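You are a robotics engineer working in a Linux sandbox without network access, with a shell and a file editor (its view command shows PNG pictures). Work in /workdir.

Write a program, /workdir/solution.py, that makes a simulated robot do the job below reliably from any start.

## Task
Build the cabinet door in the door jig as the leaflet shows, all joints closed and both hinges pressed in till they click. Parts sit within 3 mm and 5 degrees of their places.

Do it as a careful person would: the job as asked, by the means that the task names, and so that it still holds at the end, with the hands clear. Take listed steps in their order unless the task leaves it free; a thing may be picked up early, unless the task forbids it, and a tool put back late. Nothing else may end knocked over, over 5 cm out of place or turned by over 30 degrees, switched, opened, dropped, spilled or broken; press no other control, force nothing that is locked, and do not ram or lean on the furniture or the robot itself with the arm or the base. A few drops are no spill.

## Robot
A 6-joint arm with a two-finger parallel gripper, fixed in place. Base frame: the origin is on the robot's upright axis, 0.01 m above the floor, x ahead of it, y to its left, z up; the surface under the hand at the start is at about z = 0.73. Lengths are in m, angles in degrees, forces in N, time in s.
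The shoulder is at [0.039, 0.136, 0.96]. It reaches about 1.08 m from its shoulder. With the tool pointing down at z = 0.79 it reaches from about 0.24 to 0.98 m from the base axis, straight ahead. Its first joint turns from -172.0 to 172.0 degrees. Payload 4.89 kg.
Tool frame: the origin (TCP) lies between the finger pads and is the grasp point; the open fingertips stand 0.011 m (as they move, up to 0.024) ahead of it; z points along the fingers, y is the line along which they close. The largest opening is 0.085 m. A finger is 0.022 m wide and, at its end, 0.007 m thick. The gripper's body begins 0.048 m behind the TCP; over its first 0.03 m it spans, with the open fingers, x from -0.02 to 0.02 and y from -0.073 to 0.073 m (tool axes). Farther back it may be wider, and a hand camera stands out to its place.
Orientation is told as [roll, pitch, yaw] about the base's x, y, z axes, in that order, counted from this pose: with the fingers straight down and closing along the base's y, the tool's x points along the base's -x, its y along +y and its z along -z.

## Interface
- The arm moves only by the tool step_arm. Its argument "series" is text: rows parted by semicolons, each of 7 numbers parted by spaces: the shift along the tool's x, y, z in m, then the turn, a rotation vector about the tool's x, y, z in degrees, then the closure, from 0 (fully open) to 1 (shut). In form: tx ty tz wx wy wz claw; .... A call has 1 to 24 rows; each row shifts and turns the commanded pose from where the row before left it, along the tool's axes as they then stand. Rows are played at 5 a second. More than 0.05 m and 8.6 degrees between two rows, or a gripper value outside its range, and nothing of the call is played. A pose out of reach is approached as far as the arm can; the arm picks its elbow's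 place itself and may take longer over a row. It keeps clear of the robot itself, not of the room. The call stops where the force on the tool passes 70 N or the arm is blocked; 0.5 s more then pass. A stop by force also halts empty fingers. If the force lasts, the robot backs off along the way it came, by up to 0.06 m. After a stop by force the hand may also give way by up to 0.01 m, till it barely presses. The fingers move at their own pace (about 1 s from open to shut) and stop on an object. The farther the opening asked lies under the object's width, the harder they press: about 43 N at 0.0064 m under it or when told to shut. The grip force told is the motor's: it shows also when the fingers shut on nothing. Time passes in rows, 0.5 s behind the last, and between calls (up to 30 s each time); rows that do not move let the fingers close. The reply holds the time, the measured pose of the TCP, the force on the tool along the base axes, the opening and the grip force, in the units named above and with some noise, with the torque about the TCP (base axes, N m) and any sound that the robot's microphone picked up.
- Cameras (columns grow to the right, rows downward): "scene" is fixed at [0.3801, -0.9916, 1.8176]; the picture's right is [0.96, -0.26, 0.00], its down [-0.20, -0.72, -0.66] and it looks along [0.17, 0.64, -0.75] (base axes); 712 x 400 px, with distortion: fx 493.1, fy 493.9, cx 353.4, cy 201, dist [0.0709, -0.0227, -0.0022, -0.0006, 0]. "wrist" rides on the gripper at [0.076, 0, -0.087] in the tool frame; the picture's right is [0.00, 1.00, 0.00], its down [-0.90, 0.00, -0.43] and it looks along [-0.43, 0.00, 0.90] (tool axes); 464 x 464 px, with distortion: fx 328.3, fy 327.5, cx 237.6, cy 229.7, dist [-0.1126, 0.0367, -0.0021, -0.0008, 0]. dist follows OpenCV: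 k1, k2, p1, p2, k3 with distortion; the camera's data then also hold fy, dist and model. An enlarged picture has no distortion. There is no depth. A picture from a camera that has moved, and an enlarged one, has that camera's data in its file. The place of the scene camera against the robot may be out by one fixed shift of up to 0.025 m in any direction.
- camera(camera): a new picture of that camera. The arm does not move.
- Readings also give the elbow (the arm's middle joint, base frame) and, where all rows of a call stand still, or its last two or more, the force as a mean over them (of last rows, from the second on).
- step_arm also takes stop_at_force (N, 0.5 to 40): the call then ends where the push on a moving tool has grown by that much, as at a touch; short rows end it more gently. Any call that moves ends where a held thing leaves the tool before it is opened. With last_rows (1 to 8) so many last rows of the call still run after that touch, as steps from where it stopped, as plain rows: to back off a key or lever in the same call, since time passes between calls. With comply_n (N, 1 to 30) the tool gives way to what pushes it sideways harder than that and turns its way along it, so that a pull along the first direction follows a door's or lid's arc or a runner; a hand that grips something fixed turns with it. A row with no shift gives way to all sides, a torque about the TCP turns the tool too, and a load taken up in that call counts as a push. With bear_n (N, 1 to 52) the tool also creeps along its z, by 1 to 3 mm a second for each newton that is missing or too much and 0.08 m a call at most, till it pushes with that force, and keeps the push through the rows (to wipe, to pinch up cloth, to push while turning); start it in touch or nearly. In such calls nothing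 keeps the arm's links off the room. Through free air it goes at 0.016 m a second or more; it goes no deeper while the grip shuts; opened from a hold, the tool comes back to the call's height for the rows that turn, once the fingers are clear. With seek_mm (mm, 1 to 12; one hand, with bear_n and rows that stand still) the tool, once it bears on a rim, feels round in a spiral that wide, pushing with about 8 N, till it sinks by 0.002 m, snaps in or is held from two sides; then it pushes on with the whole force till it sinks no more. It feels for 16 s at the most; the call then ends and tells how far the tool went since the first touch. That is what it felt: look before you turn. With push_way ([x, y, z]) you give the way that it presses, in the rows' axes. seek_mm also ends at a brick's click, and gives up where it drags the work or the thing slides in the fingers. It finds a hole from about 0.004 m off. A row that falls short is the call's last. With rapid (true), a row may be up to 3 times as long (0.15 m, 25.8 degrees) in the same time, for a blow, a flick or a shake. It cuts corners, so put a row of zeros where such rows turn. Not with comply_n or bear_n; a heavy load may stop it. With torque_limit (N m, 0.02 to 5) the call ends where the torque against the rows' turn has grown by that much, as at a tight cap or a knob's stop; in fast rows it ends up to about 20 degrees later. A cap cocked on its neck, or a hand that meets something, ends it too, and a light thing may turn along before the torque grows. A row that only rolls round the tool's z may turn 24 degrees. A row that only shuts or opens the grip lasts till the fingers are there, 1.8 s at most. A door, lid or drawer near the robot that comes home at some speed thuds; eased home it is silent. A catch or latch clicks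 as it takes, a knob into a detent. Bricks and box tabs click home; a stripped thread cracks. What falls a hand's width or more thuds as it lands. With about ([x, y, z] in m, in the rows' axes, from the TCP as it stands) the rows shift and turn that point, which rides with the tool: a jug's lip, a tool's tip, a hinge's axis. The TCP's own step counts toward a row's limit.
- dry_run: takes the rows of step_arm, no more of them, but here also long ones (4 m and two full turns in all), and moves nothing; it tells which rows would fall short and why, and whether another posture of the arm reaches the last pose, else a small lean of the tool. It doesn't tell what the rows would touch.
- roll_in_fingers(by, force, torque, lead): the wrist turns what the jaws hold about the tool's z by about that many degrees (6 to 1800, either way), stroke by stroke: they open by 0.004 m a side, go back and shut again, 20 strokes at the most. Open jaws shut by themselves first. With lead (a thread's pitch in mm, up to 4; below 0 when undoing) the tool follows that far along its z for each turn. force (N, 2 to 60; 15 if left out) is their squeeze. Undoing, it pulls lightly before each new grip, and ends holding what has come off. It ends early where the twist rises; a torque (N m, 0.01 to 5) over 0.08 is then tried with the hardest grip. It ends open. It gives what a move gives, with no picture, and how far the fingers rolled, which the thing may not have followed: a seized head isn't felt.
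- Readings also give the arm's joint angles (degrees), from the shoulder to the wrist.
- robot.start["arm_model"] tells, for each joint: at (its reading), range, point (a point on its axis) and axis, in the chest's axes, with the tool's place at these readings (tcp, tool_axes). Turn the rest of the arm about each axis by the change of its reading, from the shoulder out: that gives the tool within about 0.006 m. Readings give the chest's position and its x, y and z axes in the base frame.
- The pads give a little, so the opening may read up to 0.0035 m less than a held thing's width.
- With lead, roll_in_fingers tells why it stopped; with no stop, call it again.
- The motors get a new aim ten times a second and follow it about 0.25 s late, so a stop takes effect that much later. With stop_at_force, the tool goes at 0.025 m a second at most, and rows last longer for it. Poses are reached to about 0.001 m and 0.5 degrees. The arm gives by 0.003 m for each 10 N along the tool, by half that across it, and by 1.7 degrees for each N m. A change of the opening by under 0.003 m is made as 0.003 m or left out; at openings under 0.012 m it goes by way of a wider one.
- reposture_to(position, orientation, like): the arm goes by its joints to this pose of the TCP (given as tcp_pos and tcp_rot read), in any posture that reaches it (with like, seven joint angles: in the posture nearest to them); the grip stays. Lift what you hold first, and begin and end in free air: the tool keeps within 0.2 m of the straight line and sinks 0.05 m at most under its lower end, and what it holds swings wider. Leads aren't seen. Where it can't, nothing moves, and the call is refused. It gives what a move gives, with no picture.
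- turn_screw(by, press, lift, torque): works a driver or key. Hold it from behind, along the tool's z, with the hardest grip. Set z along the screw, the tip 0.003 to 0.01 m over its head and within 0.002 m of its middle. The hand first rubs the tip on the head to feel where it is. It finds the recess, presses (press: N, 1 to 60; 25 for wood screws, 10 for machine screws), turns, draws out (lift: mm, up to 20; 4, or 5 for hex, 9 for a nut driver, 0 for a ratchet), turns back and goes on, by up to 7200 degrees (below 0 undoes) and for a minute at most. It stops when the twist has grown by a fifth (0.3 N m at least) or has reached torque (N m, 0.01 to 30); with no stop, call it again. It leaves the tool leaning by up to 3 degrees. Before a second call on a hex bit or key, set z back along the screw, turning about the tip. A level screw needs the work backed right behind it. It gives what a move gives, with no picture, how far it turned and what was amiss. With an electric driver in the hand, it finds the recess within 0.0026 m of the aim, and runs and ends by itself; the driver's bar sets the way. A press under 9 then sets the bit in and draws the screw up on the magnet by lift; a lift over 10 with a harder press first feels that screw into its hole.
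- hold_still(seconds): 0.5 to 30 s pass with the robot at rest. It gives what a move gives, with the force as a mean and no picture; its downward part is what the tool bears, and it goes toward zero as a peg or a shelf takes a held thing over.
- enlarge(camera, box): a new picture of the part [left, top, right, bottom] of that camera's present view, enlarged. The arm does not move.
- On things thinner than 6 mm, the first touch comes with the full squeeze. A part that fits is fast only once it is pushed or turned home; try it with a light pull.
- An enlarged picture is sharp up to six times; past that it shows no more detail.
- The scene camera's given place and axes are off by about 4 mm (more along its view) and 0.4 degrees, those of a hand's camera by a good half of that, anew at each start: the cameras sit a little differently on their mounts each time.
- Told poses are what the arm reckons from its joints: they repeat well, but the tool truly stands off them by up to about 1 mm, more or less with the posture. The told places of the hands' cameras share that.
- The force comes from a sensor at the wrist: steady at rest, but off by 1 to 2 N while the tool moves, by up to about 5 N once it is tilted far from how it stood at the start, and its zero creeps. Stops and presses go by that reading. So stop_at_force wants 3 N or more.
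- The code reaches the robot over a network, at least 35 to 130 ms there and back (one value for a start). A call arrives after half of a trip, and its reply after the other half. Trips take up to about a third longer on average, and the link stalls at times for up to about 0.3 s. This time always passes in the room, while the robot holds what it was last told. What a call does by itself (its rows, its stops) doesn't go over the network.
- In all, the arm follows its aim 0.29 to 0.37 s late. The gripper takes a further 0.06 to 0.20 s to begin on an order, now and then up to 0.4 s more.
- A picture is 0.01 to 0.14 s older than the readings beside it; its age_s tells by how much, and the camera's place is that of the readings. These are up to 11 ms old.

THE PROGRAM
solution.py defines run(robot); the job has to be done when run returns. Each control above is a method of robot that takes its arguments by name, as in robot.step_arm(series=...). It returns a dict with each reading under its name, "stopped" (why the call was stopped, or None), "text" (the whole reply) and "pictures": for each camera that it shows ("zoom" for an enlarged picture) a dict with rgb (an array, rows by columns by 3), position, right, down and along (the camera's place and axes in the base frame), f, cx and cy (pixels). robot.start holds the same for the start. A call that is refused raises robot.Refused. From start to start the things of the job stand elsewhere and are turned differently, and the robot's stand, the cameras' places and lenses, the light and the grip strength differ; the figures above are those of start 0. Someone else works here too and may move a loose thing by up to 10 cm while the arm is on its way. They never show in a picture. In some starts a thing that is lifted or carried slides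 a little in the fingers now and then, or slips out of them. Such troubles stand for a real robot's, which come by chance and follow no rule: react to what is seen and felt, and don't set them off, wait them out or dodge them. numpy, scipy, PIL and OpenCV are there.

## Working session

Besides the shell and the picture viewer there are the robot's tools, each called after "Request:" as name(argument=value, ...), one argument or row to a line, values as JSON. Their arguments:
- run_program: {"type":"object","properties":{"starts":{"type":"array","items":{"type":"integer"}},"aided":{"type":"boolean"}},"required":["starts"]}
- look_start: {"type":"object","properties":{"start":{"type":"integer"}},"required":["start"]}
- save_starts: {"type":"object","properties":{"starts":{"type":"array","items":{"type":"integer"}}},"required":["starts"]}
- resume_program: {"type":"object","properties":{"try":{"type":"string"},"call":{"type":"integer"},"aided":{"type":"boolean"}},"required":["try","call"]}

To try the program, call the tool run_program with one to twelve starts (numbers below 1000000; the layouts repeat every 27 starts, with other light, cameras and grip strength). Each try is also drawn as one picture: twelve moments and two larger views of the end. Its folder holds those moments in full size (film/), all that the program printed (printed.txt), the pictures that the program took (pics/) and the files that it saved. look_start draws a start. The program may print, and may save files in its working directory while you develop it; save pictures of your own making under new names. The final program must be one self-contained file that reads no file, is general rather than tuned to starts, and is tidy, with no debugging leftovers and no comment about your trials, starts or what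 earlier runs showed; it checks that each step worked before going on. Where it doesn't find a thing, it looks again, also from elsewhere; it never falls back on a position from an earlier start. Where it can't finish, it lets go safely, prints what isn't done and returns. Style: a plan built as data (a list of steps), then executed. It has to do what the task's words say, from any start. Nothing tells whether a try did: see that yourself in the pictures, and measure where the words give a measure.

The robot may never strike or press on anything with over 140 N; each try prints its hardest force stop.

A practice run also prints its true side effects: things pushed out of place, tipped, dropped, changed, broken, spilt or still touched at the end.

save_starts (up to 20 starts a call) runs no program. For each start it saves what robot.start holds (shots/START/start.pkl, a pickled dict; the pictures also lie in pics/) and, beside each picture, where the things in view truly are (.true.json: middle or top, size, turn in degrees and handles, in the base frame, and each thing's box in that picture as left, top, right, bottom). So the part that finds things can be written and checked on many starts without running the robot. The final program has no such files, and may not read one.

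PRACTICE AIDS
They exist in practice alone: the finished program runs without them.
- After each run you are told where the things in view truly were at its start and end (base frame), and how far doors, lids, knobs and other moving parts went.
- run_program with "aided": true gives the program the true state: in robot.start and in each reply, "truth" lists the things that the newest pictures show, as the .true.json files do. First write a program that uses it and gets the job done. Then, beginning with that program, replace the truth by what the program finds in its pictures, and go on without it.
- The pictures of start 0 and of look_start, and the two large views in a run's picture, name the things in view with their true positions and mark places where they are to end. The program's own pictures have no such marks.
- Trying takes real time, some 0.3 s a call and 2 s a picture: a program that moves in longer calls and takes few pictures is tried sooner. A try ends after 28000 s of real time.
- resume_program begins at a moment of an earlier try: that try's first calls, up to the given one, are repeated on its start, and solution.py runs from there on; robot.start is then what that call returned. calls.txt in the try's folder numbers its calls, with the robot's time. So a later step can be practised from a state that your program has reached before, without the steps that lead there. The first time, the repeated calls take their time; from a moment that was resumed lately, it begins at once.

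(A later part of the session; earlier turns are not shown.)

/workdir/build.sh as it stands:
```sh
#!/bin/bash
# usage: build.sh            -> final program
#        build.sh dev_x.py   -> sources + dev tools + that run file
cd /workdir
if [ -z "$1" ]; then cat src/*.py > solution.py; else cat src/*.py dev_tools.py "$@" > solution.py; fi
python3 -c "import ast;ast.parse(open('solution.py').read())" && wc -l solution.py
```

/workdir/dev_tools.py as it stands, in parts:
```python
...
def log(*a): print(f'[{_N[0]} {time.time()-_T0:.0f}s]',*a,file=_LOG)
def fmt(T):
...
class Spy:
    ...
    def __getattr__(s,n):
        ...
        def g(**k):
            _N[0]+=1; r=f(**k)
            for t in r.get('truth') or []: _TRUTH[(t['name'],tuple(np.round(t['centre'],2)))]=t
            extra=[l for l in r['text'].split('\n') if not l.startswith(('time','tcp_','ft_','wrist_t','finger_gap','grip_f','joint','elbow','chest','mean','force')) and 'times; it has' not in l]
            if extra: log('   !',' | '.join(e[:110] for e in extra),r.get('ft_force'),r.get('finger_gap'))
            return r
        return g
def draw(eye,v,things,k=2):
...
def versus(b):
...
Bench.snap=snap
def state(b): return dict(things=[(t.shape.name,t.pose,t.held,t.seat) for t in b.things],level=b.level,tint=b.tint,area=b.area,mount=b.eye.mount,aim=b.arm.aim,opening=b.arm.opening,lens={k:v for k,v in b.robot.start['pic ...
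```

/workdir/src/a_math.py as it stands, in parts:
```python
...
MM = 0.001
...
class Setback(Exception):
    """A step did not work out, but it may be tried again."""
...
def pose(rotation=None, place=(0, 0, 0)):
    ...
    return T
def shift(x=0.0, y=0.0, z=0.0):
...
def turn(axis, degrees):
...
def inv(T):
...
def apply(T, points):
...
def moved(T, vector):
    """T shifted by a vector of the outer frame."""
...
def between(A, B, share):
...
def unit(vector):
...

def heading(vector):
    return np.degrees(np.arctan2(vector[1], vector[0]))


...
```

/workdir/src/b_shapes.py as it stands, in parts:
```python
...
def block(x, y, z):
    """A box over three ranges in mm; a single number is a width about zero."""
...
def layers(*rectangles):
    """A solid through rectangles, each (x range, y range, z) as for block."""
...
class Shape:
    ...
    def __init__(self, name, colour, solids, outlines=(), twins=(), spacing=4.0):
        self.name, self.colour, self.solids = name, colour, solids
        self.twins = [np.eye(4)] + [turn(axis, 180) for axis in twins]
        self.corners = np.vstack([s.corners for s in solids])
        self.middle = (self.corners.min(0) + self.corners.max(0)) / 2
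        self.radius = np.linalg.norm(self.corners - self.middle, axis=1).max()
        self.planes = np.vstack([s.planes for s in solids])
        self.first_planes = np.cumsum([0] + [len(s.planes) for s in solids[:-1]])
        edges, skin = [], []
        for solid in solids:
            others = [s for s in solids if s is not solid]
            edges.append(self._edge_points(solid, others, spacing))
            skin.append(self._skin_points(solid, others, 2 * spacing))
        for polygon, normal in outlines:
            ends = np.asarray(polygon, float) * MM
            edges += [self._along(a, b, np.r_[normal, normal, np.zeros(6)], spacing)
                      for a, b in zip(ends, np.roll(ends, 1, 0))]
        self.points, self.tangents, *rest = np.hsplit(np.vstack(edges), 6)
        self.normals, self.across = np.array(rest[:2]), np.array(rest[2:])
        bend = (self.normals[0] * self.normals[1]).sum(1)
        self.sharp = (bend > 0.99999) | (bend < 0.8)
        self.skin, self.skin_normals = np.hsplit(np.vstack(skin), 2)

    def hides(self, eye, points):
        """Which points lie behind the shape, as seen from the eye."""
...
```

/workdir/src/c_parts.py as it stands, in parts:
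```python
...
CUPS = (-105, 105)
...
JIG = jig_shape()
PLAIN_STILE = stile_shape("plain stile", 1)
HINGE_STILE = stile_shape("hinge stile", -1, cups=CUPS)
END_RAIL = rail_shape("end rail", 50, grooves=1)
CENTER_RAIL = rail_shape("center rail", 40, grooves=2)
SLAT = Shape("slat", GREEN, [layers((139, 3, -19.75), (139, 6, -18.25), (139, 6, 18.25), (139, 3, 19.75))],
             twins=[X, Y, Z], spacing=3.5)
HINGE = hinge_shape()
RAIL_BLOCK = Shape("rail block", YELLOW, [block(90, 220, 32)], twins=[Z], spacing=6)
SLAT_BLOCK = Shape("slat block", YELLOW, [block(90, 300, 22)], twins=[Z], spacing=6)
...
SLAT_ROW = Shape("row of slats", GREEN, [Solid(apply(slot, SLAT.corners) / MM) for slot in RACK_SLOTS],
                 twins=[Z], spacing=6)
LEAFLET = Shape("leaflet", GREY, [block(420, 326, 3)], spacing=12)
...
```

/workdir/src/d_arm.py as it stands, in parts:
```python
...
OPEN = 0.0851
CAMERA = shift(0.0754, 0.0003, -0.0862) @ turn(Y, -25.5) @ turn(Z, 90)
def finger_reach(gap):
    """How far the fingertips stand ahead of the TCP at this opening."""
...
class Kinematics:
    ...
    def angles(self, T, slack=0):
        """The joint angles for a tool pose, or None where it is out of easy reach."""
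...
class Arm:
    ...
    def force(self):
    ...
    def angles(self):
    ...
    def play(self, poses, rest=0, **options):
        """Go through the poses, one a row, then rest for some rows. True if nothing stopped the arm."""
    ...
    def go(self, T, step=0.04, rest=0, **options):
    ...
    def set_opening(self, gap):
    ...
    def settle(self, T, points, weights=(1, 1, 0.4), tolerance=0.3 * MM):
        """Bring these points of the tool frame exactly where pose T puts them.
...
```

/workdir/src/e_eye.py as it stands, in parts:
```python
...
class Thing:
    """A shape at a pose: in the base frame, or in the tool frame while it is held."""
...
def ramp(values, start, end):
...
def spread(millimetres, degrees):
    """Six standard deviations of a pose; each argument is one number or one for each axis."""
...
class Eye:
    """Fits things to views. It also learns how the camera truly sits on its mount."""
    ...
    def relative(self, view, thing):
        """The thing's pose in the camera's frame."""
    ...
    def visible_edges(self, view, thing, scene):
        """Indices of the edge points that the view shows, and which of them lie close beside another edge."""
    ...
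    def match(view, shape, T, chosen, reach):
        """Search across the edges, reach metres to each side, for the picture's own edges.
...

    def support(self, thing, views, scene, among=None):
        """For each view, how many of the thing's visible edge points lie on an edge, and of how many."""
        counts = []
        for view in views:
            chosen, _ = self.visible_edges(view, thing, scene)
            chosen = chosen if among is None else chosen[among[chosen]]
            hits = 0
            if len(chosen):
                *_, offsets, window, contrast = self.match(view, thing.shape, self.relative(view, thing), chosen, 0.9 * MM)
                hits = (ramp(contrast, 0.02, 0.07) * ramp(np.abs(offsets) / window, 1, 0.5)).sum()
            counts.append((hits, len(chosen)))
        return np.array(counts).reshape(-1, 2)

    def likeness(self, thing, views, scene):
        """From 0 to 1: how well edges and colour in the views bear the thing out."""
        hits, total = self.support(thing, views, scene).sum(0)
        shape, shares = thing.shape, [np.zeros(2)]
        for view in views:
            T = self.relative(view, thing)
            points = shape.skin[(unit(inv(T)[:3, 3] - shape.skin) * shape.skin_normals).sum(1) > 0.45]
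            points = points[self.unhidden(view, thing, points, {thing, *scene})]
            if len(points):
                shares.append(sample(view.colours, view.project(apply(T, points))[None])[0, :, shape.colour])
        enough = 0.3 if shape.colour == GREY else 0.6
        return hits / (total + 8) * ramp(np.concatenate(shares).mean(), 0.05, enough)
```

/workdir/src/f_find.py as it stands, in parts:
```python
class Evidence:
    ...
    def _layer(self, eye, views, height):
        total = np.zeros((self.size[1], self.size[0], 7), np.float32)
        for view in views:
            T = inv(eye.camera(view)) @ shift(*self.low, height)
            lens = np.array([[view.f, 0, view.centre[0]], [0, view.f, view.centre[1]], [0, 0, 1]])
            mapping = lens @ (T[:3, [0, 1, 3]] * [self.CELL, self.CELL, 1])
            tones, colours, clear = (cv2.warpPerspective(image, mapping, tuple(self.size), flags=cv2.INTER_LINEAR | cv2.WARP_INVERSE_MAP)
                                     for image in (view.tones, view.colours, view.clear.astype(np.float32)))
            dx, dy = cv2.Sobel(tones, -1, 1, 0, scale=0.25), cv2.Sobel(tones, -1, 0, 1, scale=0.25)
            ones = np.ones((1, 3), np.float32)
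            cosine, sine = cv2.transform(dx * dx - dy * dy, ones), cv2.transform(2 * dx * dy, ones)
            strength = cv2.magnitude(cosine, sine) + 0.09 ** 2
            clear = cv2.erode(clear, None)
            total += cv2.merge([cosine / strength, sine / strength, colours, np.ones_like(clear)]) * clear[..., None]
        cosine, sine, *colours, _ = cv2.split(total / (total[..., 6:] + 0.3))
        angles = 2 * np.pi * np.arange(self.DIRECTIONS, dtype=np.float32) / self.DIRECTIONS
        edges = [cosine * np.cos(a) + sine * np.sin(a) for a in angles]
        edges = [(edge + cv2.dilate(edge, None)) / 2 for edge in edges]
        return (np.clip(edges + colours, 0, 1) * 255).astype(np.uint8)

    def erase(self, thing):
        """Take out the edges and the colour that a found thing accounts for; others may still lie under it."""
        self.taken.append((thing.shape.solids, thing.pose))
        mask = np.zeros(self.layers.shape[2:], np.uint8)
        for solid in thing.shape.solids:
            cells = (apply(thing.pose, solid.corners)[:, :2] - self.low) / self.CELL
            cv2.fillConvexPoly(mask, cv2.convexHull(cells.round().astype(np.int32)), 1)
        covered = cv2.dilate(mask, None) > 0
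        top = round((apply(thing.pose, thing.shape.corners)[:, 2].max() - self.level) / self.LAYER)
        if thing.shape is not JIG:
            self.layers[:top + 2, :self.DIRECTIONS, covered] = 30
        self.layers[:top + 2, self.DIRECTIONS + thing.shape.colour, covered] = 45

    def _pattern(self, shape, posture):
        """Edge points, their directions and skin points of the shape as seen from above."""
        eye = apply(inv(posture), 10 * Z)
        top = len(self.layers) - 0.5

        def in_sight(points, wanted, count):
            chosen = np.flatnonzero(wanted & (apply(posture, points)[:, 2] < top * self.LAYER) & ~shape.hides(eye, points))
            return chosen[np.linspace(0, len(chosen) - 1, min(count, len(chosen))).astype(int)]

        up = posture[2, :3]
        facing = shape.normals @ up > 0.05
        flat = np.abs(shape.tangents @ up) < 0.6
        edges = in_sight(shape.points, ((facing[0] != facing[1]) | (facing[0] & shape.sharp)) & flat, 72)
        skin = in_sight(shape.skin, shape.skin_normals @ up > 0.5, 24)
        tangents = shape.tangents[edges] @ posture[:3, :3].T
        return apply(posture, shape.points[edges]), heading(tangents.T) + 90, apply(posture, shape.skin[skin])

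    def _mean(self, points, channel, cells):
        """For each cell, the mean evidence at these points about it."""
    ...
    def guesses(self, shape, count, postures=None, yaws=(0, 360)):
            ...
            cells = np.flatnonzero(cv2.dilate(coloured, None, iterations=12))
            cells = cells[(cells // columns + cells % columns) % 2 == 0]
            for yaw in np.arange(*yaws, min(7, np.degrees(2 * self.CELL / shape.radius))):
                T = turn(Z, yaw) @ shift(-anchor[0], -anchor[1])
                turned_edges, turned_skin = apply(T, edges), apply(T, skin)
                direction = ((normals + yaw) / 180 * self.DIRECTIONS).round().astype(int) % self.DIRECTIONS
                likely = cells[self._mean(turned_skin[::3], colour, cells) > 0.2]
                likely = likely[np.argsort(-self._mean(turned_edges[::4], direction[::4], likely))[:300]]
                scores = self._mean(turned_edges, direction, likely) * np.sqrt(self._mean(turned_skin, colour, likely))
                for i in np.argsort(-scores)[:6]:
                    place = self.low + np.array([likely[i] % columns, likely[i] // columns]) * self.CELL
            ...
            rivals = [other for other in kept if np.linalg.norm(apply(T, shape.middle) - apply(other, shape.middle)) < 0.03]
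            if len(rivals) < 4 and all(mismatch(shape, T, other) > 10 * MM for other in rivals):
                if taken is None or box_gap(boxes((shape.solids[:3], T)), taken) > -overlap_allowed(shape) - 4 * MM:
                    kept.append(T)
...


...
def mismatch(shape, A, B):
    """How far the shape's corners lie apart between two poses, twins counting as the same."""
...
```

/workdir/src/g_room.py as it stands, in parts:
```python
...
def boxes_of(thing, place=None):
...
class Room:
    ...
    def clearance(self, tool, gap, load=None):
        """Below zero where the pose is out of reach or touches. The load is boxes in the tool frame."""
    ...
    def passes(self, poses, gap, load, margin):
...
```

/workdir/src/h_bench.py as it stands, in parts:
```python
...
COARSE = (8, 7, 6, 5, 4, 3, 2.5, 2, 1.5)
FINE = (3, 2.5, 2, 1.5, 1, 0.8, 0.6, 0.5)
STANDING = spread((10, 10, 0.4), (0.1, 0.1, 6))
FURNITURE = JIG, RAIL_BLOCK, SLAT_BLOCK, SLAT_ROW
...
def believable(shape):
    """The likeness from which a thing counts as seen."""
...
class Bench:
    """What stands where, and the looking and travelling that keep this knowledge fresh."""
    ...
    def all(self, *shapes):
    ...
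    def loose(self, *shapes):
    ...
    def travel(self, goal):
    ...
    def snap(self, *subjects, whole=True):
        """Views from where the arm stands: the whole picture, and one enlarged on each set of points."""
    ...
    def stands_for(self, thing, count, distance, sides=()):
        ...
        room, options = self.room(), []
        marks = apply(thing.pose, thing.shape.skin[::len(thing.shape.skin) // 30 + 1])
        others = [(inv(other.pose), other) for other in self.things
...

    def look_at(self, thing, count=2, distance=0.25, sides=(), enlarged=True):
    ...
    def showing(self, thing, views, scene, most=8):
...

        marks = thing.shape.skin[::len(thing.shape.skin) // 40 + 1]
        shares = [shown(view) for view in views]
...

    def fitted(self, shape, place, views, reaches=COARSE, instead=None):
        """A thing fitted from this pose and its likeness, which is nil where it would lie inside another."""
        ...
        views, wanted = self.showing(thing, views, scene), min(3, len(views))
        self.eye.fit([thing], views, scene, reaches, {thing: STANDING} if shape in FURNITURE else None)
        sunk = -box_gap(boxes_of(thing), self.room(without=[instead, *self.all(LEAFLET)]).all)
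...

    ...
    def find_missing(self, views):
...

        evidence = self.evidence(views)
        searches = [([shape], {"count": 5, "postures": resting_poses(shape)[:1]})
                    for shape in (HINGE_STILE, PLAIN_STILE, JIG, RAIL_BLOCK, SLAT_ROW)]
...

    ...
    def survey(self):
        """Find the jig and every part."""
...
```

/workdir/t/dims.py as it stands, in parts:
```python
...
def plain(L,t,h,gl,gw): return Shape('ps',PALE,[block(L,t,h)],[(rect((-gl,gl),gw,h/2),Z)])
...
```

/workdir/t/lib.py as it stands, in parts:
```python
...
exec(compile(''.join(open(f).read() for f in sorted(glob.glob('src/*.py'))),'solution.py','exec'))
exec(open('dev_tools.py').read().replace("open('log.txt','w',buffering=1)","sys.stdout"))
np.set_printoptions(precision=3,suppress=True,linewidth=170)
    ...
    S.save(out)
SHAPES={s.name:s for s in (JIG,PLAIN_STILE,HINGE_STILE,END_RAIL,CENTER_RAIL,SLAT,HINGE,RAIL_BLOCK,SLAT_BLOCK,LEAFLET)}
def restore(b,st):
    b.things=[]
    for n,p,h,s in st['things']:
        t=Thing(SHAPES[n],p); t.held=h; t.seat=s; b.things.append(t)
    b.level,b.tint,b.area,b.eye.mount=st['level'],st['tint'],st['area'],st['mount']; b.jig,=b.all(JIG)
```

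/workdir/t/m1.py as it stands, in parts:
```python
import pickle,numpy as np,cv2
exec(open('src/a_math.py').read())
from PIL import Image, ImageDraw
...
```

View /workdir/t/a.png

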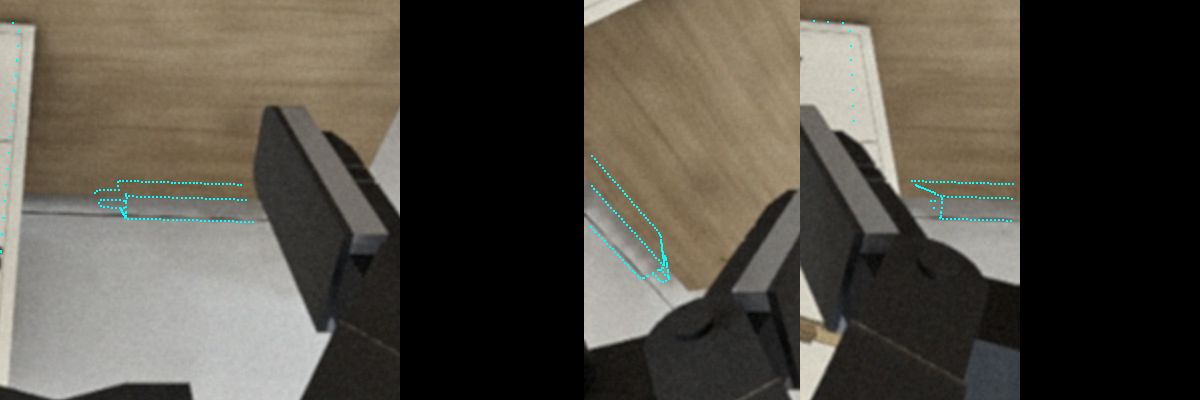

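```bash
cd /workdir && python3 - <<'EOF'
p='src/f_find.py'; s=open(p).read()
a=s.index('        top = round((apply(thing.pose'); e=s.index('    def _pattern')
s=s[:a]+'''        if thing.shape is not JIG:
            self.layers[:, :self.DIRECTIONS, covered] = 55
        self.layers[:, self.DIRECTIONS + thing.shape.colour, covered] = 100

'''+s[e:]
s=s.replace('''        """Edge points, their directions and skin points of the shape as seen from above."""''','''        """Edge points (as many lengthwise as crosswise), their directions and skin points, as seen from above."""''')
s=s.replace("np.linspace(0, len(chosen) - 1, min(count, len(chosen)))","np.linspace(0, len(chosen) - 1, count)")
s=s.replace('''        edges = in_sight(shape.points, ((facing[0] != facing[1]) | (facing[0] & shape.sharp)) & flat, 72)
''','''        plain = in_sight(shape.points, ((facing[0] != facing[1]) | (facing[0] & shape.sharp)) & flat, 400)
        kinds = [plain[shape.lengthwise[plain] == kind] for kind in (True, False)]
        edges = np.concatenate([np.resize(kind[::max(1, len(kind) // 32)] if len(kind) else plain[::12], 32) for kind in kinds])
''')
s=s.replace('''                scores = self._mean(turned_edges, direction, likely) * np.sqrt(self._mean(turned_skin, colour, likely))
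''','''                scores = np.sqrt(self._mean(turned_edges[:32], direction[:32], likely) * self._mean(turned_skin, colour, likely)
                                 * self._mean(turned_edges[32:], direction[32:], likely))
''')
s=s.replace('''        edges = np.concatenate([np.resize(kind[::max(1, len(kind) // 32)] if len(kind) else plain[::12], 32) for kind in kinds])
''','''        edges = np.concatenate([evenly(kind if len(kind) else plain, 32) for kind in kinds])
''')
s=s.replace('''        def in_sight(points, wanted, count):
            chosen = np.flatnonzero(wanted & (apply(posture, points)[:, 2] < top * self.LAYER) & ~shape.hides(eye, points))
            return chosen[np.linspace(0, len(chosen) - 1, count).astype(int)]
''','''        def in_sight(points, wanted):
            return np.flatnonzero(wanted & (apply(posture, points)[:, 2] < top * self.LAYER) & ~shape.hides(eye, points))
''').replace('& flat, 400)','& flat)').replace('skin = in_sight(shape.skin, shape.skin_normals @ up > 0.5, 24)','skin = evenly(in_sight(shape.skin, shape.skin_normals @ up > 0.5), 24)')
s=s.replace('''            if len(rivals) < 4 and all(''','''            reached = shape is LEAFLET or np.linalg.norm(T[:2, 3]) < 1.15
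            if reached and len(rivals) < 4 and all(''')
open(p,'w').write(s)
p='src/a_math.py'; s=open(p).read()
s=s.replace('''def heading(''','''def evenly(items, count):
    return items[np.linspace(0, len(items) - 1, count).astype(int)]


def heading(''')
open(p,'w').write(s)
p='src/b_shapes.py'; s=open(p).read()
s=s.replace('''        self.skin, self.skin_normals =''','''        self.lengthwise = np.abs(self.tangents[:, np.ptp(self.corners, axis=0).argmax()]) > 0.9
        self.skin, self.skin_normals =''')
open(p,'w').write(s)
p='src/e_eye.py'; s=open(p).read()
a=s.index('    def support'); e=s.index('        for view in views:\n            T = self.relative(view, thing)\n            points = shape.skin')
s=s[:a]+'''    def support(self, thing, views, scene):
        """For each of the thing's edge points, in how many views it lies on an edge, and how many show it."""
        hits, shown = np.zeros((2, len(thing.shape.points)))
        for view in views:
            chosen, _ = self.visible_edges(view, thing, scene)
            if len(chosen):
                *_, offsets, window, contrast = self.match(view, thing.shape, self.relative(view, thing), chosen, 0.9 * MM)
                hits[chosen] += ramp(contrast, 0.02, 0.07) * ramp(np.abs(offsets) / window, 1, 0.5)
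                shown[chosen] += 1
        return hits, shown

    def likeness(self, thing, views, scene):
        """From 0 to 1: how well lengthwise edges, other edges and colour in the views bear the thing out."""
        shape, shares = thing.shape, [np.zeros(2)]
        hits, shown = self.support(thing, views, scene)
        edges = [hits[kind].sum() / (shown[kind].sum() + 4) for kind in (shape.lengthwise, ~shape.lengthwise)]
'''+s[e:]
s=s.replace('return hits / (total + 8) * ramp','return np.sqrt(np.prod(edges)) * ramp')
open(p,'w').write(s)
p='src/h_bench.py'; s=open(p).read()
s=s.replace('thing.shape.skin[::len(thing.shape.skin) // 40 + 1]','evenly(thing.shape.skin, 40)').replace('thing.shape.skin[::len(thing.shape.skin) // 30 + 1]','evenly(thing.shape.skin, 30)')
open(p,'w').write(s)
EOF
export OMP_NUM_THREADS=1 OPENBLAS_NUM_THREADS=1; (python3 t/f3.py 0 1 2 3 4 5 > t/o1.txt 2>&1 &  python3 t/f3.py 6 7 8 9 10 11 > t/o2.txt 2>&1; wait); cat t/o1.txt t/o2.txt | cut -c1-200 | sed 's/\] \[.*//'
```

```text
0 36s level 0.7310 [
    hinge  0.89/0.7, plain  0.90/1.9, door j 0.73/0.0, rail b 0.85/1.1, slat b 0.16/1.4, leafle 0.96/19.5, end ra 0.93/0.6, end ra 0.89/1.4, center 0.79/1.1, cup hi 0.74/1.5, cup hi 0.69/1.3 slats [1.
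1 42s level 0.7295 [
    hinge  0.96/1.0, plain  0.93/0.4, door j 0.69/0.0, rail b 0.92/0.8, slat b 0.01/1.4, leafle 0.77/8.2, end ra 0.92/0.9, center 0.84/1.0, end ra 0.82/2.0, cup hi 0.74/1.6, cup hi 0.75/2.0 slats [1.5
2 39s level 0.7314 [
    hinge  0.95/2.0, plain  0.95/1.9, door j 0.75/0.0, rail b 0.93/2.5, slat b 0.00/1.4, leafle 0.93/17.9, end ra 0.86/2.0, end ra 0.85/2.3, center 0.81/2.6, cup hi 0.78/2.6, cup hi 0.71/2.6 slats [1.
3 35s level 0.7491 [
    hinge  0.92/0.8, plain  0.68/0.5, door j 0.55/0.0, rail b 0.93/0.4, slat b 0.06/0.1, leafle 0.82/17.3, end ra 0.88/0.6, end ra 0.84/1.0, center 0.83/0.4, cup hi 0.76/1.7, cup hi 0.75/1.4 slats [0.
4 39s level 0.7356 [
    hinge  0.82/0.8, plain  0.93/0.9, door j 0.57/0.0, rail b 0.93/1.0, slat b 0.00/1.1, leafle 0.79/0.0, center 0.88/0.5, end ra 0.86/1.2, end ra 0.84/0.5, cup hi 0.72/1.1, cup hi 0.67/1.0 slats [1. 
5 37s level 0.7331 [
    hinge  0.92/0.4, plain  0.96/1.2, door j 0.55/0.0, rail b 0.89/1.6, slat b 0.06/1.1, leafle 0.93/0.0, end ra 0.91/1.3, end ra 0.89/1.5, center 0.88/1.0, cup hi 0.78/1.5, cup hi 0.74/2.2 slats [1.9
6 41s level 0.7357 [
    hinge  0.94/2.1, plain  0.93/2.2, door j 0.50/0.0, rail b 0.93/2.7, slat b 0.00/2.7, leafle 0.94/18.7, end ra 0.89/2.4, end ra 0.87/2.3, center 0.79/2.1, cup hi 0.75/2.2, cup hi 0.71/2.4 slats [3.
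7 35s level 0.7438 [
    hinge  0.95/1.3, plain  0.94/1.3, door j 0.55/0.0, rail b 0.91/2.1, slat b 0.06/2.0, leafle 0.88/0.0, end ra 0.88/2.0, end ra 0.87/1.5, center 0.87/1.3, cup hi 0.80/2.8, cup hi 0.75/2.9 slats [2.2
8 37s level 0.7350 [
    hinge  0.91/1.0, plain  0.92/1.2, door j 0.72/0.0, rail b 0.86/0.5, slat b 0.03/0.8, leafle 0.85/0.0, end ra 0.92/0.9, end ra 0.86/0.5, center 0.78/0.7, cup hi 0.72/1.5, cup hi 0.71/1.0 slats [0.8
9 40s level 0.7295 [
    hinge  0.97/1.7, plain  0.67/1.8, door j 0.77/0.0, rail b 0.93/1.8, slat b 0.00/36.2, leafle 0.82/11.4, end ra 0.94/1.8, end ra 0.91/1.8, center 0.82/2.4, cup hi 0.76/1.3, cup hi 0.74/2.0 slats [ 
10 44s level 0.7446 [
    hinge  0.92/1.3, plain  0.93/1.7, door j 0.53/0.0, rail b 0.89/1.7, slat b 0.00/1.0, leafle 0.93/18.3, end ra 0.86/1.4, center 0.82/1.3, end ra 0.88/0.6, cup hi 0.76/1.4, cup hi 0.73/1.1 slats [0.
11 42s level 0.7439 [
    hinge  0.94/1.6, plain  0.90/2.1, door j 0.57/0.0, rail b 0.92/2.0, slat b 0.00/1.5, leafle 0.57/0.0, end ra 0.87/1.7, end ra 0.86/1.7, center 0.83/1.8, cup hi 0.71/1.4, cup hi 0.68/2.5 slats [0.9
```

```bash
cd /workdir && python3 - <<'EOF'
p='src/h_bench.py'; s=open(p).read()
s=s.replace('{"count": 5, "postures"','{"count": 16 if shape is SLAT_ROW else 5, "postures"')
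open(p,'w').write(s)
EOF
cat > src/i_grips.py <<'EOF'
# ---------------------------------------------------------------- grips

Grip = namedtuple("Grip", "tool width inward cost")


def pinches(middle, size, closing, inward, offsets, tilts, depths):
    """Grips on a bar (mm), each with the tool's pose in the part's frame.

    The fingers close along one of the bar's axes and come in along another, tilted about the first.
    Offsets along the third axis, tilts and depths come as {value: cost}.
    """
    width, lengthwise = np.abs(closing) @ size * MM, np.abs(np.cross(closing, inward))
    grips = []
    for offset, tilt, depth, side in itertools.product(offsets, tilts, depths, (1, -1)):
        sine, cosine = np.sin(np.radians(tilt)), np.cos(np.radians(tilt))
        along = cosine * inward + sine * lengthwise
        tip = middle + offset * lengthwise + (depth - 11 * abs(sine) - np.abs(inward) @ size / 2) * inward
        axes = np.c_[np.cross(side * closing, along), side * closing, along]
        tool = pose(axes, tip * MM - finger_reach(width) * along)
        grips.append(Grip(tool, width, inward, offsets[offset] + tilts[tilt] + depths[depth]))
    return grips


def either_way(costs):
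    return {sign * value: cost for value, cost in costs.items() for sign in (1, -1)}


@functools.lru_cache(maxsize=None)
def grips_for(shape):
    """All grips on the shape, the best first."""
    origin, grips = np.zeros(3), []
    for way in (1, -1):
        if shape in (PLAIN_STILE, HINGE_STILE):
            size, tilts = (390, 19, 50), either_way({0: 0, 20: 1})
            grips += pinches(origin, size, Y, way * Z, either_way({0: 0, 25: 1, 50: 2}), tilts, {22: 0, 14: 1})
            grips += pinches(origin, size, Z, way * Y, either_way({0: 0, 30: 0.2, 50: 2}), tilts, {12: 0})
        elif shape in (END_RAIL, CENTER_RAIL):
            size = (np.ptp(shape.corners[:, 0]) / MM, 19, 144)
            offsets, tilts = either_way({0: 0, 20: 0.2, 40: 0.8, 58: 2}), either_way({45: 0, 30: 0.1, 15: 0.2, 0: 0.2, 60: 1})
            grips += pinches(origin, size, X, way * Y, offsets, tilts, {16.5: 0, 12: 2, 7: 4})
            grips += pinches(origin, size, Y, way * X, offsets, tilts, {28: 0, 16: 1.5})
        elif shape is SLAT:
            size = (139, 6, 39.5)
            grips += pinches(origin, size, Y, way * Z, {0: 0}, {0: 0}, {13: 0})
            grips += pinches(origin, size, Z, way * Y, either_way({0: 0, 25: 1}), {0: 0}, {4.5: 0})
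        else:
            arm, size = np.array([0, -37, 8.5]), (17.5, 51, 13.9)
            tilts = {45: 0, 30: 0.5, 60: 0.5, 15: 1, 0: 1.5, -15: 2, -30: 2.5, -45: 3}
            grips += pinches(arm, size, X, way * Z, {10: 0, 0: 0.5, -10: 1.5}, tilts, {16: 0, 12: 1})
    if shape is HINGE:
        grips += pinches(arm, size, X, Y, {0: 0}, either_way({0: 1, 20: 0.5, 40: 0}), {32: 0})
    return sorted(grips, key=lambda grip: grip.cost)


EOF
cat > dev_survey.py <<'EOF'
def run(robot):
    b=Bench(Spy(robot))
    try: b.survey(); versus(b); log(fmt(b.eye.mount),b.level,fmt(b.jig.pose))
    except Exception: log(traceback.format_exc()); print('ERR')
    pickle.dump(dict(views=_VIEWS,start=robot.start,truth=_TRUTH,state=state(b)),open('survey.pkl','wb'))
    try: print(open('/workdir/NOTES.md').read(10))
    except Exception as e: print(e)
EOF
./build.sh dev_survey.py
```

```text
1284 solution.py
```

Request:
run_program(
  starts=[0],
  aided=true,
)

```text
start 0: the program ran to its end; ended at 95 s after 49 calls; force stops 0; side effects: none; picture: runs/011_start0/film.png
truly, at the start (base frame, m): plain stile middle [0.677, -0.087, 0.755], turned -90.0 degrees; end rail middle [0.8, 0.35, 0.74], turned 81.0 degrees; end rail middle [0.872, 0.219, 0.74], turned 16.0 degrees; center rail middle [0.581, 0.094, 0.75], turned -166.0 degrees; door slat middle [0.554, -0.495, 0.76], turned -84.0 degrees; door slat middle [0.59, -0.492, 0.76], turned -84.0 degrees; door slat middle [0.626, -0.489, 0.76], turned -84.0 degrees; door slat middle [0.662, -0.483, 0.76], turned -84.0 degrees; door slat middle [0.698, -0.482, 0.76], turned -84.0 degrees; door slat middle [0.733, -0.474, 0.76], turned -84.0 degrees; door slat middle [0.769, -0.473, 0.76],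 turned -84.0 degrees; door slat middle [0.805, -0.471, 0.76], turned -84.0 degrees; hinge stile middle [0.582, -0.076, 0.74], turned -76.0 degrees; cup hinge middle [0.544, 0.377, 0.74], turned 21.0 degrees; cup hinge middle [0.65, 0.367, 0.74], turned 50.0 degrees; rail block middle [0.731, 0.209, 0.746], turned -78.0 degrees
truly, at the end (base frame, m): plain stile middle [0.677, -0.087, 0.755], turned -90.0 degrees; end rail middle [0.8, 0.35, 0.74], turned 81.0 degrees; end rail middle [0.872, 0.219, 0.74], turned 16.0 degrees; center rail middle [0.581, 0.094, 0.75], turned -166.0 degrees; door slat middle [0.554, -0.495, 0.76], turned -84.0 degrees; door slat middle [0.59, -0.492, 0.76], turned -84.0 degrees; door slat middle [0.626, -0.489, 0.76], turned -84.0 degrees; door slat middle [0.662, -0.483, 0.76], turned -84.0 degrees; door slat middle [0.698, -0.482, 0.76], turned -84.0 degrees; door slat middle [0.733, -0.474, 0.76], turned -84.0 degrees; door slat middle [0.769, -0.473, 0.76], turned -84.0 degrees; door slat middle [0.805, -0.471, 0.76], turned -84.0 degrees; hinge stile middle [0.582, -0.076, 0.74], turned -76.0 degrees; cup hinge middle [0.544, 0.377, 0.74], turned 21.0 degrees; cup hinge middle [0.65, 0.367, 0.74], turned 50.0 degrees; rail block middle [0.731, 0.209, 0.746], turned -78.0 degrees
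# Notes (d
```

```bash
cd /workdir && tail -4 runs/011_start0/log.txt && cat > src/j_hands.py <<'EOF'
# ---------------------------------------------------------------- taking and putting

Hold = namedtuple("Hold", "grip twin opening start goal cost")


class Worker(Bench):
    """Takes loose parts up, keeps an eye on them in the hand and lets go of them."""

    def refresh(self, thing):
        """Look at a loose part from close by."""
        sides = (thing.pose[:3, 0], -thing.pose[:3, 0]) if thing.shape is END_RAIL else ()
        views = self.look_at(thing, 2, max(0.2, 1.6 * thing.shape.radius), sides)
        places = [thing.pose, thing.pose @ turn(Z, 180)] if thing.shape is END_RAIL else [thing.pose]
        tried = [self.fitted(thing.shape, place, views, COARSE[3:] + FINE[3:], instead=thing) for place in places]
        found, likeness = max(tried, key=lambda pair: pair[1])
        if likeness < believable(thing.shape):
            raise Setback(f"the {thing.shape.name} is not where it was")
        thing.pose = found.pose

    def way_in(self, room, place, grip):
        """(cost, opening, pose to start from) for taking a part at this place, or None."""
        tool = place @ grip.tool
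        if room.clearance(tool, grip.width) < 1.2 * MM:
            return None
        for cost, spare in enumerate((18, 12, 8, 5)):
            opening = grip.width + spare * MM
            for back in (-tool[:3, 2], -place[:3, :3] @ grip.inward, Z):
                path = [moved(tool, back * distance) for distance in (0, 0.015, 0.035, 0.06)]
                if room.passes(path, opening + 2 * MM, None, 1.2 * MM):
                    return cost, opening, path[-1]
        return None

    def best_hold(self, thing, place, room, goals):
        """The best way to take the thing at this place, or None. goals(grip, twin) gives (cost, goal) or None."""
        best = None
        for grip, twin in itertools.product(grips_for(thing.shape), thing.shape.twins):
            if best and best.cost <= grip.cost:
                break
            entry = (place @ twin @ grip.tool)[2, 2] < -0.3 and self.way_in(room, place @ twin, grip)
            ending = entry and goals(grip, twin)
            if ending:
                cost = grip.cost + entry[0] + ending[0] + self.strain(place @ twin @ grip.tool)
                if not best or cost < best.cost:
                    best = Hold(grip, twin, *entry[1:], ending[1], cost)
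        return best

    def strain(self, tool):
        """Grows from 0 as the arm nears the limits of its joints."""
        kinematics = self.arm.kinematics
        q = kinematics.angles(tool)
        return 3 * ramp(np.minimum(q - kinematics.low, kinematics.high - q), 15, 0).sum()

    def take(self, thing, hold):
        arm, grip = self.arm, hold.grip
        thing.pose = thing.pose @ hold.twin
        arm.opening = hold.opening
        self.travel(hold.start)
        found, likeness = self.fitted(thing.shape, thing.pose, self.snap(), FINE, instead=thing, leeway=spread(0.7, 0.5))
        if likeness < 0.7 * believable(thing.shape) or mismatch(thing.shape, found.pose, thing.pose) > 4 * MM:
            raise Setback(f"the {thing.shape.name} has been moved")
        thing.pose = found.pose
        tool = thing.pose @ grip.tool
        arm.go(between(arm.aim, tool, 0.5))
        if not arm.go(tool, 4 * MM, rest=1, stop_at_force=10):
            arm.go(hold.start)
            raise Setback(f"the fingers met something beside the {thing.shape.name}")
        arm.set_opening(0)
        if not -4.5 * MM < arm.gap - grip.width < 2 * MM:
            arm.set_opening(max(hold.opening, arm.gap + 4 * MM))
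            arm.go(hold.start)
            raise Setback(f"the fingers missed the {thing.shape.name}")
        thing.pose, thing.held, self.grip = inv(arm.at) @ thing.pose, True, grip
        room, load = self.room(), boxes_of(thing)
        path = [moved(arm.aim, height * MM * Z) for height in (3, 8, 16, 30, 50, 70)]
        arm.play([T for T in path if room.clearance(T, arm.gap, load) > -0.02])
        self.check_hold()

    def check_hold(self):
        thing = self.held
        if self.arm.gap < min(self.grip.width - 4.5 * MM, 2 * MM):
            thing.pose, thing.held = self.arm.at @ thing.pose, False
            raise Setback(f"the {thing.shape.name} slipped out of the fingers")

    def let_go(self, spare=10 * MM, back=0.05):
        thing, arm = self.held, self.arm
        thing.pose, thing.held = arm.at @ thing.pose, False
        arm.set_opening(min(OPEN, self.grip.width + spare))
        arm.play([arm.aim @ shift(z=-back * share) for share in (0.1, 0.25, 0.5, 1)], rest=2)


EOF
cat > src/k_build.py <<'EOF'
# ---------------------------------------------------------------- building

Seat = namedtuple("Seat", "name shape pose way stroke short joints")


class Builder(Worker):
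    """Puts the parts into their seats."""

    def seated(self, name):
        return next(thing for thing in self.things if thing.seat and thing.seat.name == name)

    def aim_for(self, seat):
        """Where the seat is now, by the parts that receive it."""
        frames = [self.seated(name).pose @ inv(self.seated(name).seat.pose) for name in seat.joints]
        if len(frames) == 1:
            return frames[0] @ seat.pose
        drawn = np.array(list(seat.joints.values())) * MM
        errors = np.array([apply(inv(self.jig.pose) @ T, point) for T, point in zip(frames, drawn)]) - drawn
        slant = np.polyfit(drawn[:, 0], errors[:, 1], 1)[0]
        errors[:, 1] -= slant * (drawn[:, 0] - seat.pose[0, 3])
        return self.jig.pose @ shift(*(errors.min(0) + errors.max(0)) / 2) @ seat.pose @ turn(Z, np.degrees(slant))

    def into(self, seat, room):
        """The goals function of best_hold for a seat."""
        place, way = self.jig.pose @ seat.pose, self.jig.pose[:3, :3] @ seat.way
        joints = apply(self.jig.pose, np.array(list(seat.joints.values())) * MM)

        def goal(grip, _):
            hover, last = (moved(place, -way * out * MM) @ grip.tool for out in (seat.stroke + 8, seat.short))
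            path = [last, hover, last @ shift(z=-0.025), last @ shift(z=-0.05), moved(hover, -way * 0.03)]
            if not room.passes(path, grip.width + 5 * MM, None, 1 * MM):
                return None
            sight = unit(apply(inv(hover @ CAMERA), joints.mean(0)))
            return self.strain(last) + self.strain(hover) + 4 * ramp(sight[1], 0.3, 0.5) + 4 * ramp(-sight[1], 0.45, 0.6), place

        return goal

    def line_up(self, seat, above=5):
        """Bring the held part just before its seat, seeing it together with the parts that receive it."""
        thing, arm = self.held, self.arm
        way = self.jig.pose[:3, :3] @ seat.way
        receivers = [self.seated(name) for name in seat.joints]
        drawn = np.array(list(seat.joints.values())) * MM
        closing = np.abs(self.grip.tool[:3, 1])
        leeway = {receiver: spread(1.5, 0.4) for receiver in receivers}
        leeway[thing] = spread(5 - 3.5 * closing, 0.7 + 4 * closing)

        def hover(height):
            return moved(self.aim_for(seat), -way * (seat.stroke + height) * MM) @ inv(thing.pose)

        self.travel(hover(25))
        for reaches in (COARSE + FINE[4:], FINE):
            self.check_hold()
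            views = self.snap(*[apply(self.jig.pose, point + block(50, 24, 40).corners) for point in drawn])
            self.eye.fit([thing, *receivers], views, self.things, reaches, leeway)
            tips = apply(thing.pose @ inv(seat.pose), drawn + seat.way * seat.stroke * MM)
            arm.settle(hover(above), tips)
        return way


def seats():
    yield Seat("plain stile", PLAIN_STILE, shift(z=0.025), -Z, 28, 0, {"jig": (0, 0, 28)})
    for name, shape, x, half in (("center rail", CENTER_RAIL, 0, 0), ("left rail", END_RAIL, -170, 0), ("right rail", END_RAIL, 170, 180)):
        yield Seat(name, shape, shift(x * MM, 0, 0.122) @ turn(Z, half), -Z, 22, 0, {"plain stile": (x, 0, 50)})
    for bay, side in (("left", -1), ("right", 1)):
        for i in range(4):
            foot = 41 + 39.5 * i
            joints = {f"{bay} rail": (side * 150, 0, 194), "center rail": (side * 15, 0, 194)}
            yield Seat(f"{bay} slat {i + 1}", SLAT, shift(side * 0.0825, 0, (foot + 19.75) * MM), -Z, 216 - foot, max(0, 87 - foot), joints)
    tenons = {"left rail": (-170, 0, 216), "center rail": (0, 0, 216), "right rail": (170, 0, 216)}
    yield Seat("hinge stile", HINGE_STILE, shift(z=0.219), -Z, 22, 17, tenons)
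    for name, x in zip(("left hinge", "right hinge"), CUPS):
        yield Seat(name, HINGE, shift(x * MM, -0.0095, 0.2215), Y, 11.3, 0, {"hinge stile": (x, -9.5, 221.5)})


SEATS = {seat.name: seat for seat in seats()}
EOF
python3 - <<'EOF'
p='src/h_bench.py'; s=open(p).read()
s=s.replace('reaches=COARSE, instead=None):','reaches=COARSE, instead=None, leeway=spread(10, 6)):').replace('{thing: STANDING} if shape in FURNITURE else None)','{thing: STANDING if shape in FURNITURE else leeway})')
open(p,'w').write(s)
p='dev_tools.py'; s=open(p).read()
s=s.replace("""            if extra: log('   !',' | '.join(e[:110] for e in extra),r.get('ft_force'),r.get('finger_gap'))
""","""            if extra: log('   !',' | '.join(e[:150] for e in extra),r.get('ft_force'),r.get('finger_gap'))
            if r.get('truth'): _NOW[:]=r['truth']
""").replace("_N=[0]","_N=[0]; _NOW=[]")
s=s.replace("t.held,t.seat) for t in b.things]","t.held,t.seat and t.seat.name) for t in b.things],grip=getattr(b,'grip',None) and tuple(b.grip)")
s+='''
SHAPES={s.name:s for s in (JIG,PLAIN_STILE,HINGE_STILE,END_RAIL,CENTER_RAIL,SLAT,HINGE,RAIL_BLOCK,SLAT_BLOCK,LEAFLET)}
def restore(b,st):
    b.things=[]
    for n,p,h,s in st['things']:
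        t=Thing(SHAPES[n],p); t.held=h; t.seat=SEATS.get(s); b.things.append(t)
    b.level,b.tint,b.area,b.eye.mount=st['level'],st['tint'],st['area'],st['mount']; b.jig,=b.all(JIG)
    b.jig.seat=Seat('jig',JIG,np.eye(4),Z,0,0,{}); b.arm.aim=st['aim']; b.arm.opening=st['opening']
    b.grip=st.get('grip') and Grip(*st['grip'])
def check(b,tag=''): pickle.dump(state(b),open(f'ck{_N[0]}.pkl','wb')); log('checkpoint',_N[0],tag)
def resumed(robot,path):
    st=pickle.load(open('/workdir/runs/'+path,'rb')); st=st.get('state',st)
    spy=Spy(robot); spy.start=dict(robot.start,arm_model=st['model'],pictures={'wrist':st['lens']})
    b=Builder(spy); restore(b,st); return b
_fit=Eye.fit
def fit(s,things,views,scene,reaches,leeway=None,learn_mount=False):
    before=[t.pose for t in things]; _fit(s,things,views,scene,reaches,leeway,learn_mount)
    if any(t.held or t.seat for t in things) and not learn_mount and len(views)<8:
        for t,p in zip(things,before): log('   fit',t.shape.name,fmt(inv(p)@t.pose),'%.2f'%s.likeness(t,views,scene))
        for v in views: draw(s,v,list({*scene,*things})).save(f'v{v.call:03d}.jpg',quality=88)
Eye.fit=fit
def door(b,t): return fmt(inv(b.jig.pose)@t.place(b.arm.at))
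def dforce(b): return (b.arm.force@b.jig.pose[:3,:3]).round(1).tolist()
def truth(b,*names):
    for t in _NOW:
        p=apply(inv(b.jig.pose),t['centre'])*1e3
        if (not names or t['name'] in names) and abs(p[1])<60 and abs(p[0])<220: log('   true',t['name'],p.round(1).tolist(),t['yaw'],t['tilt'])
'''
open(p,'w').write(s)
s=open('t/lib.py').read(); s=s[:s.index('SHAPES=')]; open('t/lib.py','w').write(s)
EOF
cat > dev_x.py <<'EOF'
def fetch(b,name,k=None):
    seat=SEATS[name]; opts=[]
    for t in b.loose(seat.shape):
        room=b.room(without=[t]); h=b.best_hold(t,t.pose,room,b.into(seat,room))
        if h: opts.append((h.cost,t))
    log(name,[round(o[0],2) for o in opts]); t=min(opts,key=lambda o:o[0])[1]
    b.refresh(t); room=b.room(without=[t]); h=b.best_hold(t,t.pose,room,b.into(seat,room))
    log('hold',fmt(h.grip.tool),h.opening,h.cost); b.take(t,h); log('taken',b.arm.gap,b.arm.reading['grip_force'])
    return seat,t
def creep(b,t,way,total,step,limit):
    f0=b.arm.force
    for i in range(int(total/step)):
        b.arm.play([moved(b.arm.aim,way*step*MM)],rest=2); log('  ',door(b,t),dforce(b))
        if np.linalg.norm(b.arm.force-f0)>limit: break
def run(robot):
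    b=resumed(robot,'011_start0/survey.pkl'); _N[0]=49
    try:
        for name in ('plain stile','center rail'):
            seat,t=fetch(b,name); way=b.line_up(seat); check(b,'lined')
            creep(b,t,way,seat.stroke+5+12,3,30)
            b.arm.go(b.arm.at); b.let_go(); t.seat=seat; b.eye.fit([t],b.snap(),b.things,COARSE); log(door(b,t)); truth(b); check(b,name)
    except Exception: log(traceback.format_exc()); print('ERR')
EOF
./build.sh dev_x.py
```

```text
[49 87s]   vs center rail [0.5 0.2 0.8] 90
[49 87s]   vs cup hinge [0.6 1.2 0.7] 106
[49 87s]   vs cup hinge [0.6 1.3 0. ] 106
[49 87s] [-1.5, -0.0, -2.6] [0.06, 0.06, 0.0] 0.7308766810861745 [758.2, -105.7, 742.8] [-0.01, 0.0, -87.29]
1493 solution.py
```

Request:
resume_program(
  try="011_start0",
  call=49,
  aided=true,
)

```text
start 0: the program ran to its end; ended at 108 s after 8 calls; force stops 0; side effects: none; picture: runs/012_start0/film.png
truly, at the start (base frame, m): plain stile middle [0.677, -0.087, 0.755], turned -90.0 degrees; end rail middle [0.8, 0.35, 0.74], turned 81.0 degrees; end rail middle [0.872, 0.219, 0.74], turned 16.0 degrees; center rail middle [0.581, 0.094, 0.75], turned -166.0 degrees; door slat middle [0.554, -0.495, 0.76], turned -84.0 degrees; door slat middle [0.59, -0.492, 0.76], turned -84.0 degrees; door slat middle [0.626, -0.489, 0.76], turned -84.0 degrees; door slat middle [0.662, -0.483, 0.76], turned -84.0 degrees; door slat middle [0.698, -0.482, 0.76], turned -84.0 degrees; door slat middle [0.733, -0.474, 0.76], turned -84.0 degrees; door slat middle [0.769, -0.473, 0.76], turned -84.0 degrees; door slat middle [0.805, -0.471, 0.76], turned -84.0 degrees; hinge stile middle [0.582, -0.076, 0.74], turned -76.0 degrees; cup hinge middle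 [0.544, 0.377, 0.74], turned 21.0 degrees; cup hinge middle [0.65, 0.367, 0.74], turned 50.0 degrees; rail block middle [0.731, 0.209, 0.746], turned -78.0 degrees
truly, at the end (base frame, m): plain stile middle [0.677, -0.087, 0.755], turned -90.0 degrees; end rail middle [0.872, 0.219, 0.74], turned 16.0 degrees; center rail middle [0.581, 0.094, 0.75], turned -166.0 degrees; door slat middle [0.554, -0.495, 0.76], turned -84.0 degrees; door slat middle [0.59, -0.492, 0.76], turned -84.0 degrees; door slat middle [0.626, -0.489, 0.76], turned -84.0 degrees; door slat middle [0.662, -0.483, 0.76], turned -84.0 degrees; door slat middle [0.698, -0.482, 0.76], turned -84.0 degrees; door slat middle [0.733, -0.474, 0.76], turned -84.0 degrees; door slat middle [0.769, -0.473, 0.76], turned -84.0 degrees; door slat middle [0.805, -0.471, 0.76], turned -84.0 degrees; hinge stile middle [0.582, -0.076, 0.74], turned -76.0 degrees; rail block middle [0.731, 0.209, 0.746], turned -78.0 degrees; door leaflet middle [1.067, -0.007, 0.863], turned -81.0 degrees; slat block middle [0.68, -0.482, 0.741], turned -84.0 degrees
ERR
```

```bash
cd /workdir && cat runs/012_start0/log.txt; tail -5 runs/011_start0/calls.txt | cut -c1-150;  tail -3 runs/012_start0/calls.txt | cut -c1-150
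```

```text
[49 47s] plain stile [np.float64(0.0)]
[54 51s] hold [0.0, 0.0, 27.3] [0.0, 180.0, 0.0] 0.037000000000000005 0.0
[57 55s] Traceback (most recent call last):
  File "solution.py", line 1490, in run
    seat,t=fetch(b,name); way=b.line_up(seat); check(b,'lined')
           ~~~~~^^^^^^^^
  File "solution.py", line 1479, in fetch
    log('hold',fmt(h.grip.tool),h.opening,h.cost); b.take(t,h); log('taken',b.arm.gap,b.arm.reading['grip_force'])
                                                   ~~~~~~^^^^^
  File "solution.py", line 1300, in take
    raise Setback(f"the {thing.shape.name} has been moved")
<run_path>.Setback: the plain stile has been moved

45 92.0 s enlarge
46 94.8 s step_arm
47 95.0 s enlarge
48 95.1 s enlarge
49 95.2 s enlarge
55 105.7 s step_arm
56 107.7 s step_arm
57 107.8 s enlarge
```

```bash
cd /workdir && sed -i 's|edges = \[hits\[kind\].sum() / (shown\[kind\].sum() + 4)|edges = [(hits[kind].sum() + 2) / (shown[kind].sum() + 5)|' src/e_eye.py && ./build.sh dev_x.py
```

```text
1493 solution.py
```

Request:
resume_program(
  try="011_start0",
  call=49,
  aided=true,
)

```text
start 0: the program ran to its end; ended at 227 s after 82 calls; force stops 0; side effects: none; picture: runs/013_start0/film.png
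truly, at the start (base frame, m): plain stile middle [0.677, -0.087, 0.755], turned -90.0 degrees; end rail middle [0.8, 0.35, 0.74], turned 81.0 degrees; end rail middle [0.872, 0.219, 0.74], turned 16.0 degrees; center rail middle [0.581, 0.094, 0.75], turned -166.0 degrees; door slat middle [0.554, -0.495, 0.76], turned -84.0 degrees; door slat middle [0.59, -0.492, 0.76], turned -84.0 degrees; door slat middle [0.626, -0.489, 0.76], turned -84.0 degrees; door slat middle [0.662, -0.483, 0.76], turned -84.0 degrees; door slat middle [0.698, -0.482, 0.76], turned -84.0 degrees; door slat middle [0.733, -0.474, 0.76], turned -84.0 degrees; door slat middle [0.769, -0.473, 0.76], turned -84.0 degrees; door slat middle [0.805, -0.471, 0.76], turned -84.0 degrees; hinge stile middle [0.582, -0.076, 0.74], turned -76.0 degrees; cup hinge middle [0.544, 0.377, 0.74], turned 21.0 degrees; cup hinge middle [0.65, 0.367, 0.74], turned 50.0 degrees; rail block middle [0.731, 0.209, 0.746], turned -78.0 degrees
truly, at the end (base frame, m): plain stile middle [0.758, -0.107, 0.767], turned 93.0 degrees; end rail middle [0.8, 0.35, 0.74], turned 81.0 degrees; end rail middle [0.872, 0.219, 0.74], turned 16.0 degrees; center rail middle [0.758, -0.107, 0.864], turned -87.0 degrees; door slat middle [0.554, -0.495, 0.76], turned -84.0 degrees; door slat middle [0.59, -0.492, 0.76], turned -84.0 degrees; door slat middle [0.626, -0.489, 0.76], turned -84.0 degrees; door slat middle [0.662, -0.483, 0.76], turned -84.0 degrees; door slat middle [0.698, -0.482, 0.76], turned -84.0 degrees; door slat middle [0.733, -0.474, 0.76], turned -84.0 degrees; door slat middle [0.769, -0.473, 0.76], turned -84.0 degrees; door slat middle [0.805, -0.471, 0.76], turned -84.0 degrees; hinge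 stile middle [0.581, -0.076, 0.74], turned -76.0 degrees; cup hinge middle [0.544, 0.377, 0.74], turned 21.0 degrees; cup hinge middle [0.65, 0.367, 0.74], turned 50.0 degrees; rail block middle [0.731, 0.209, 0.746], turned -78.0 degrees
```

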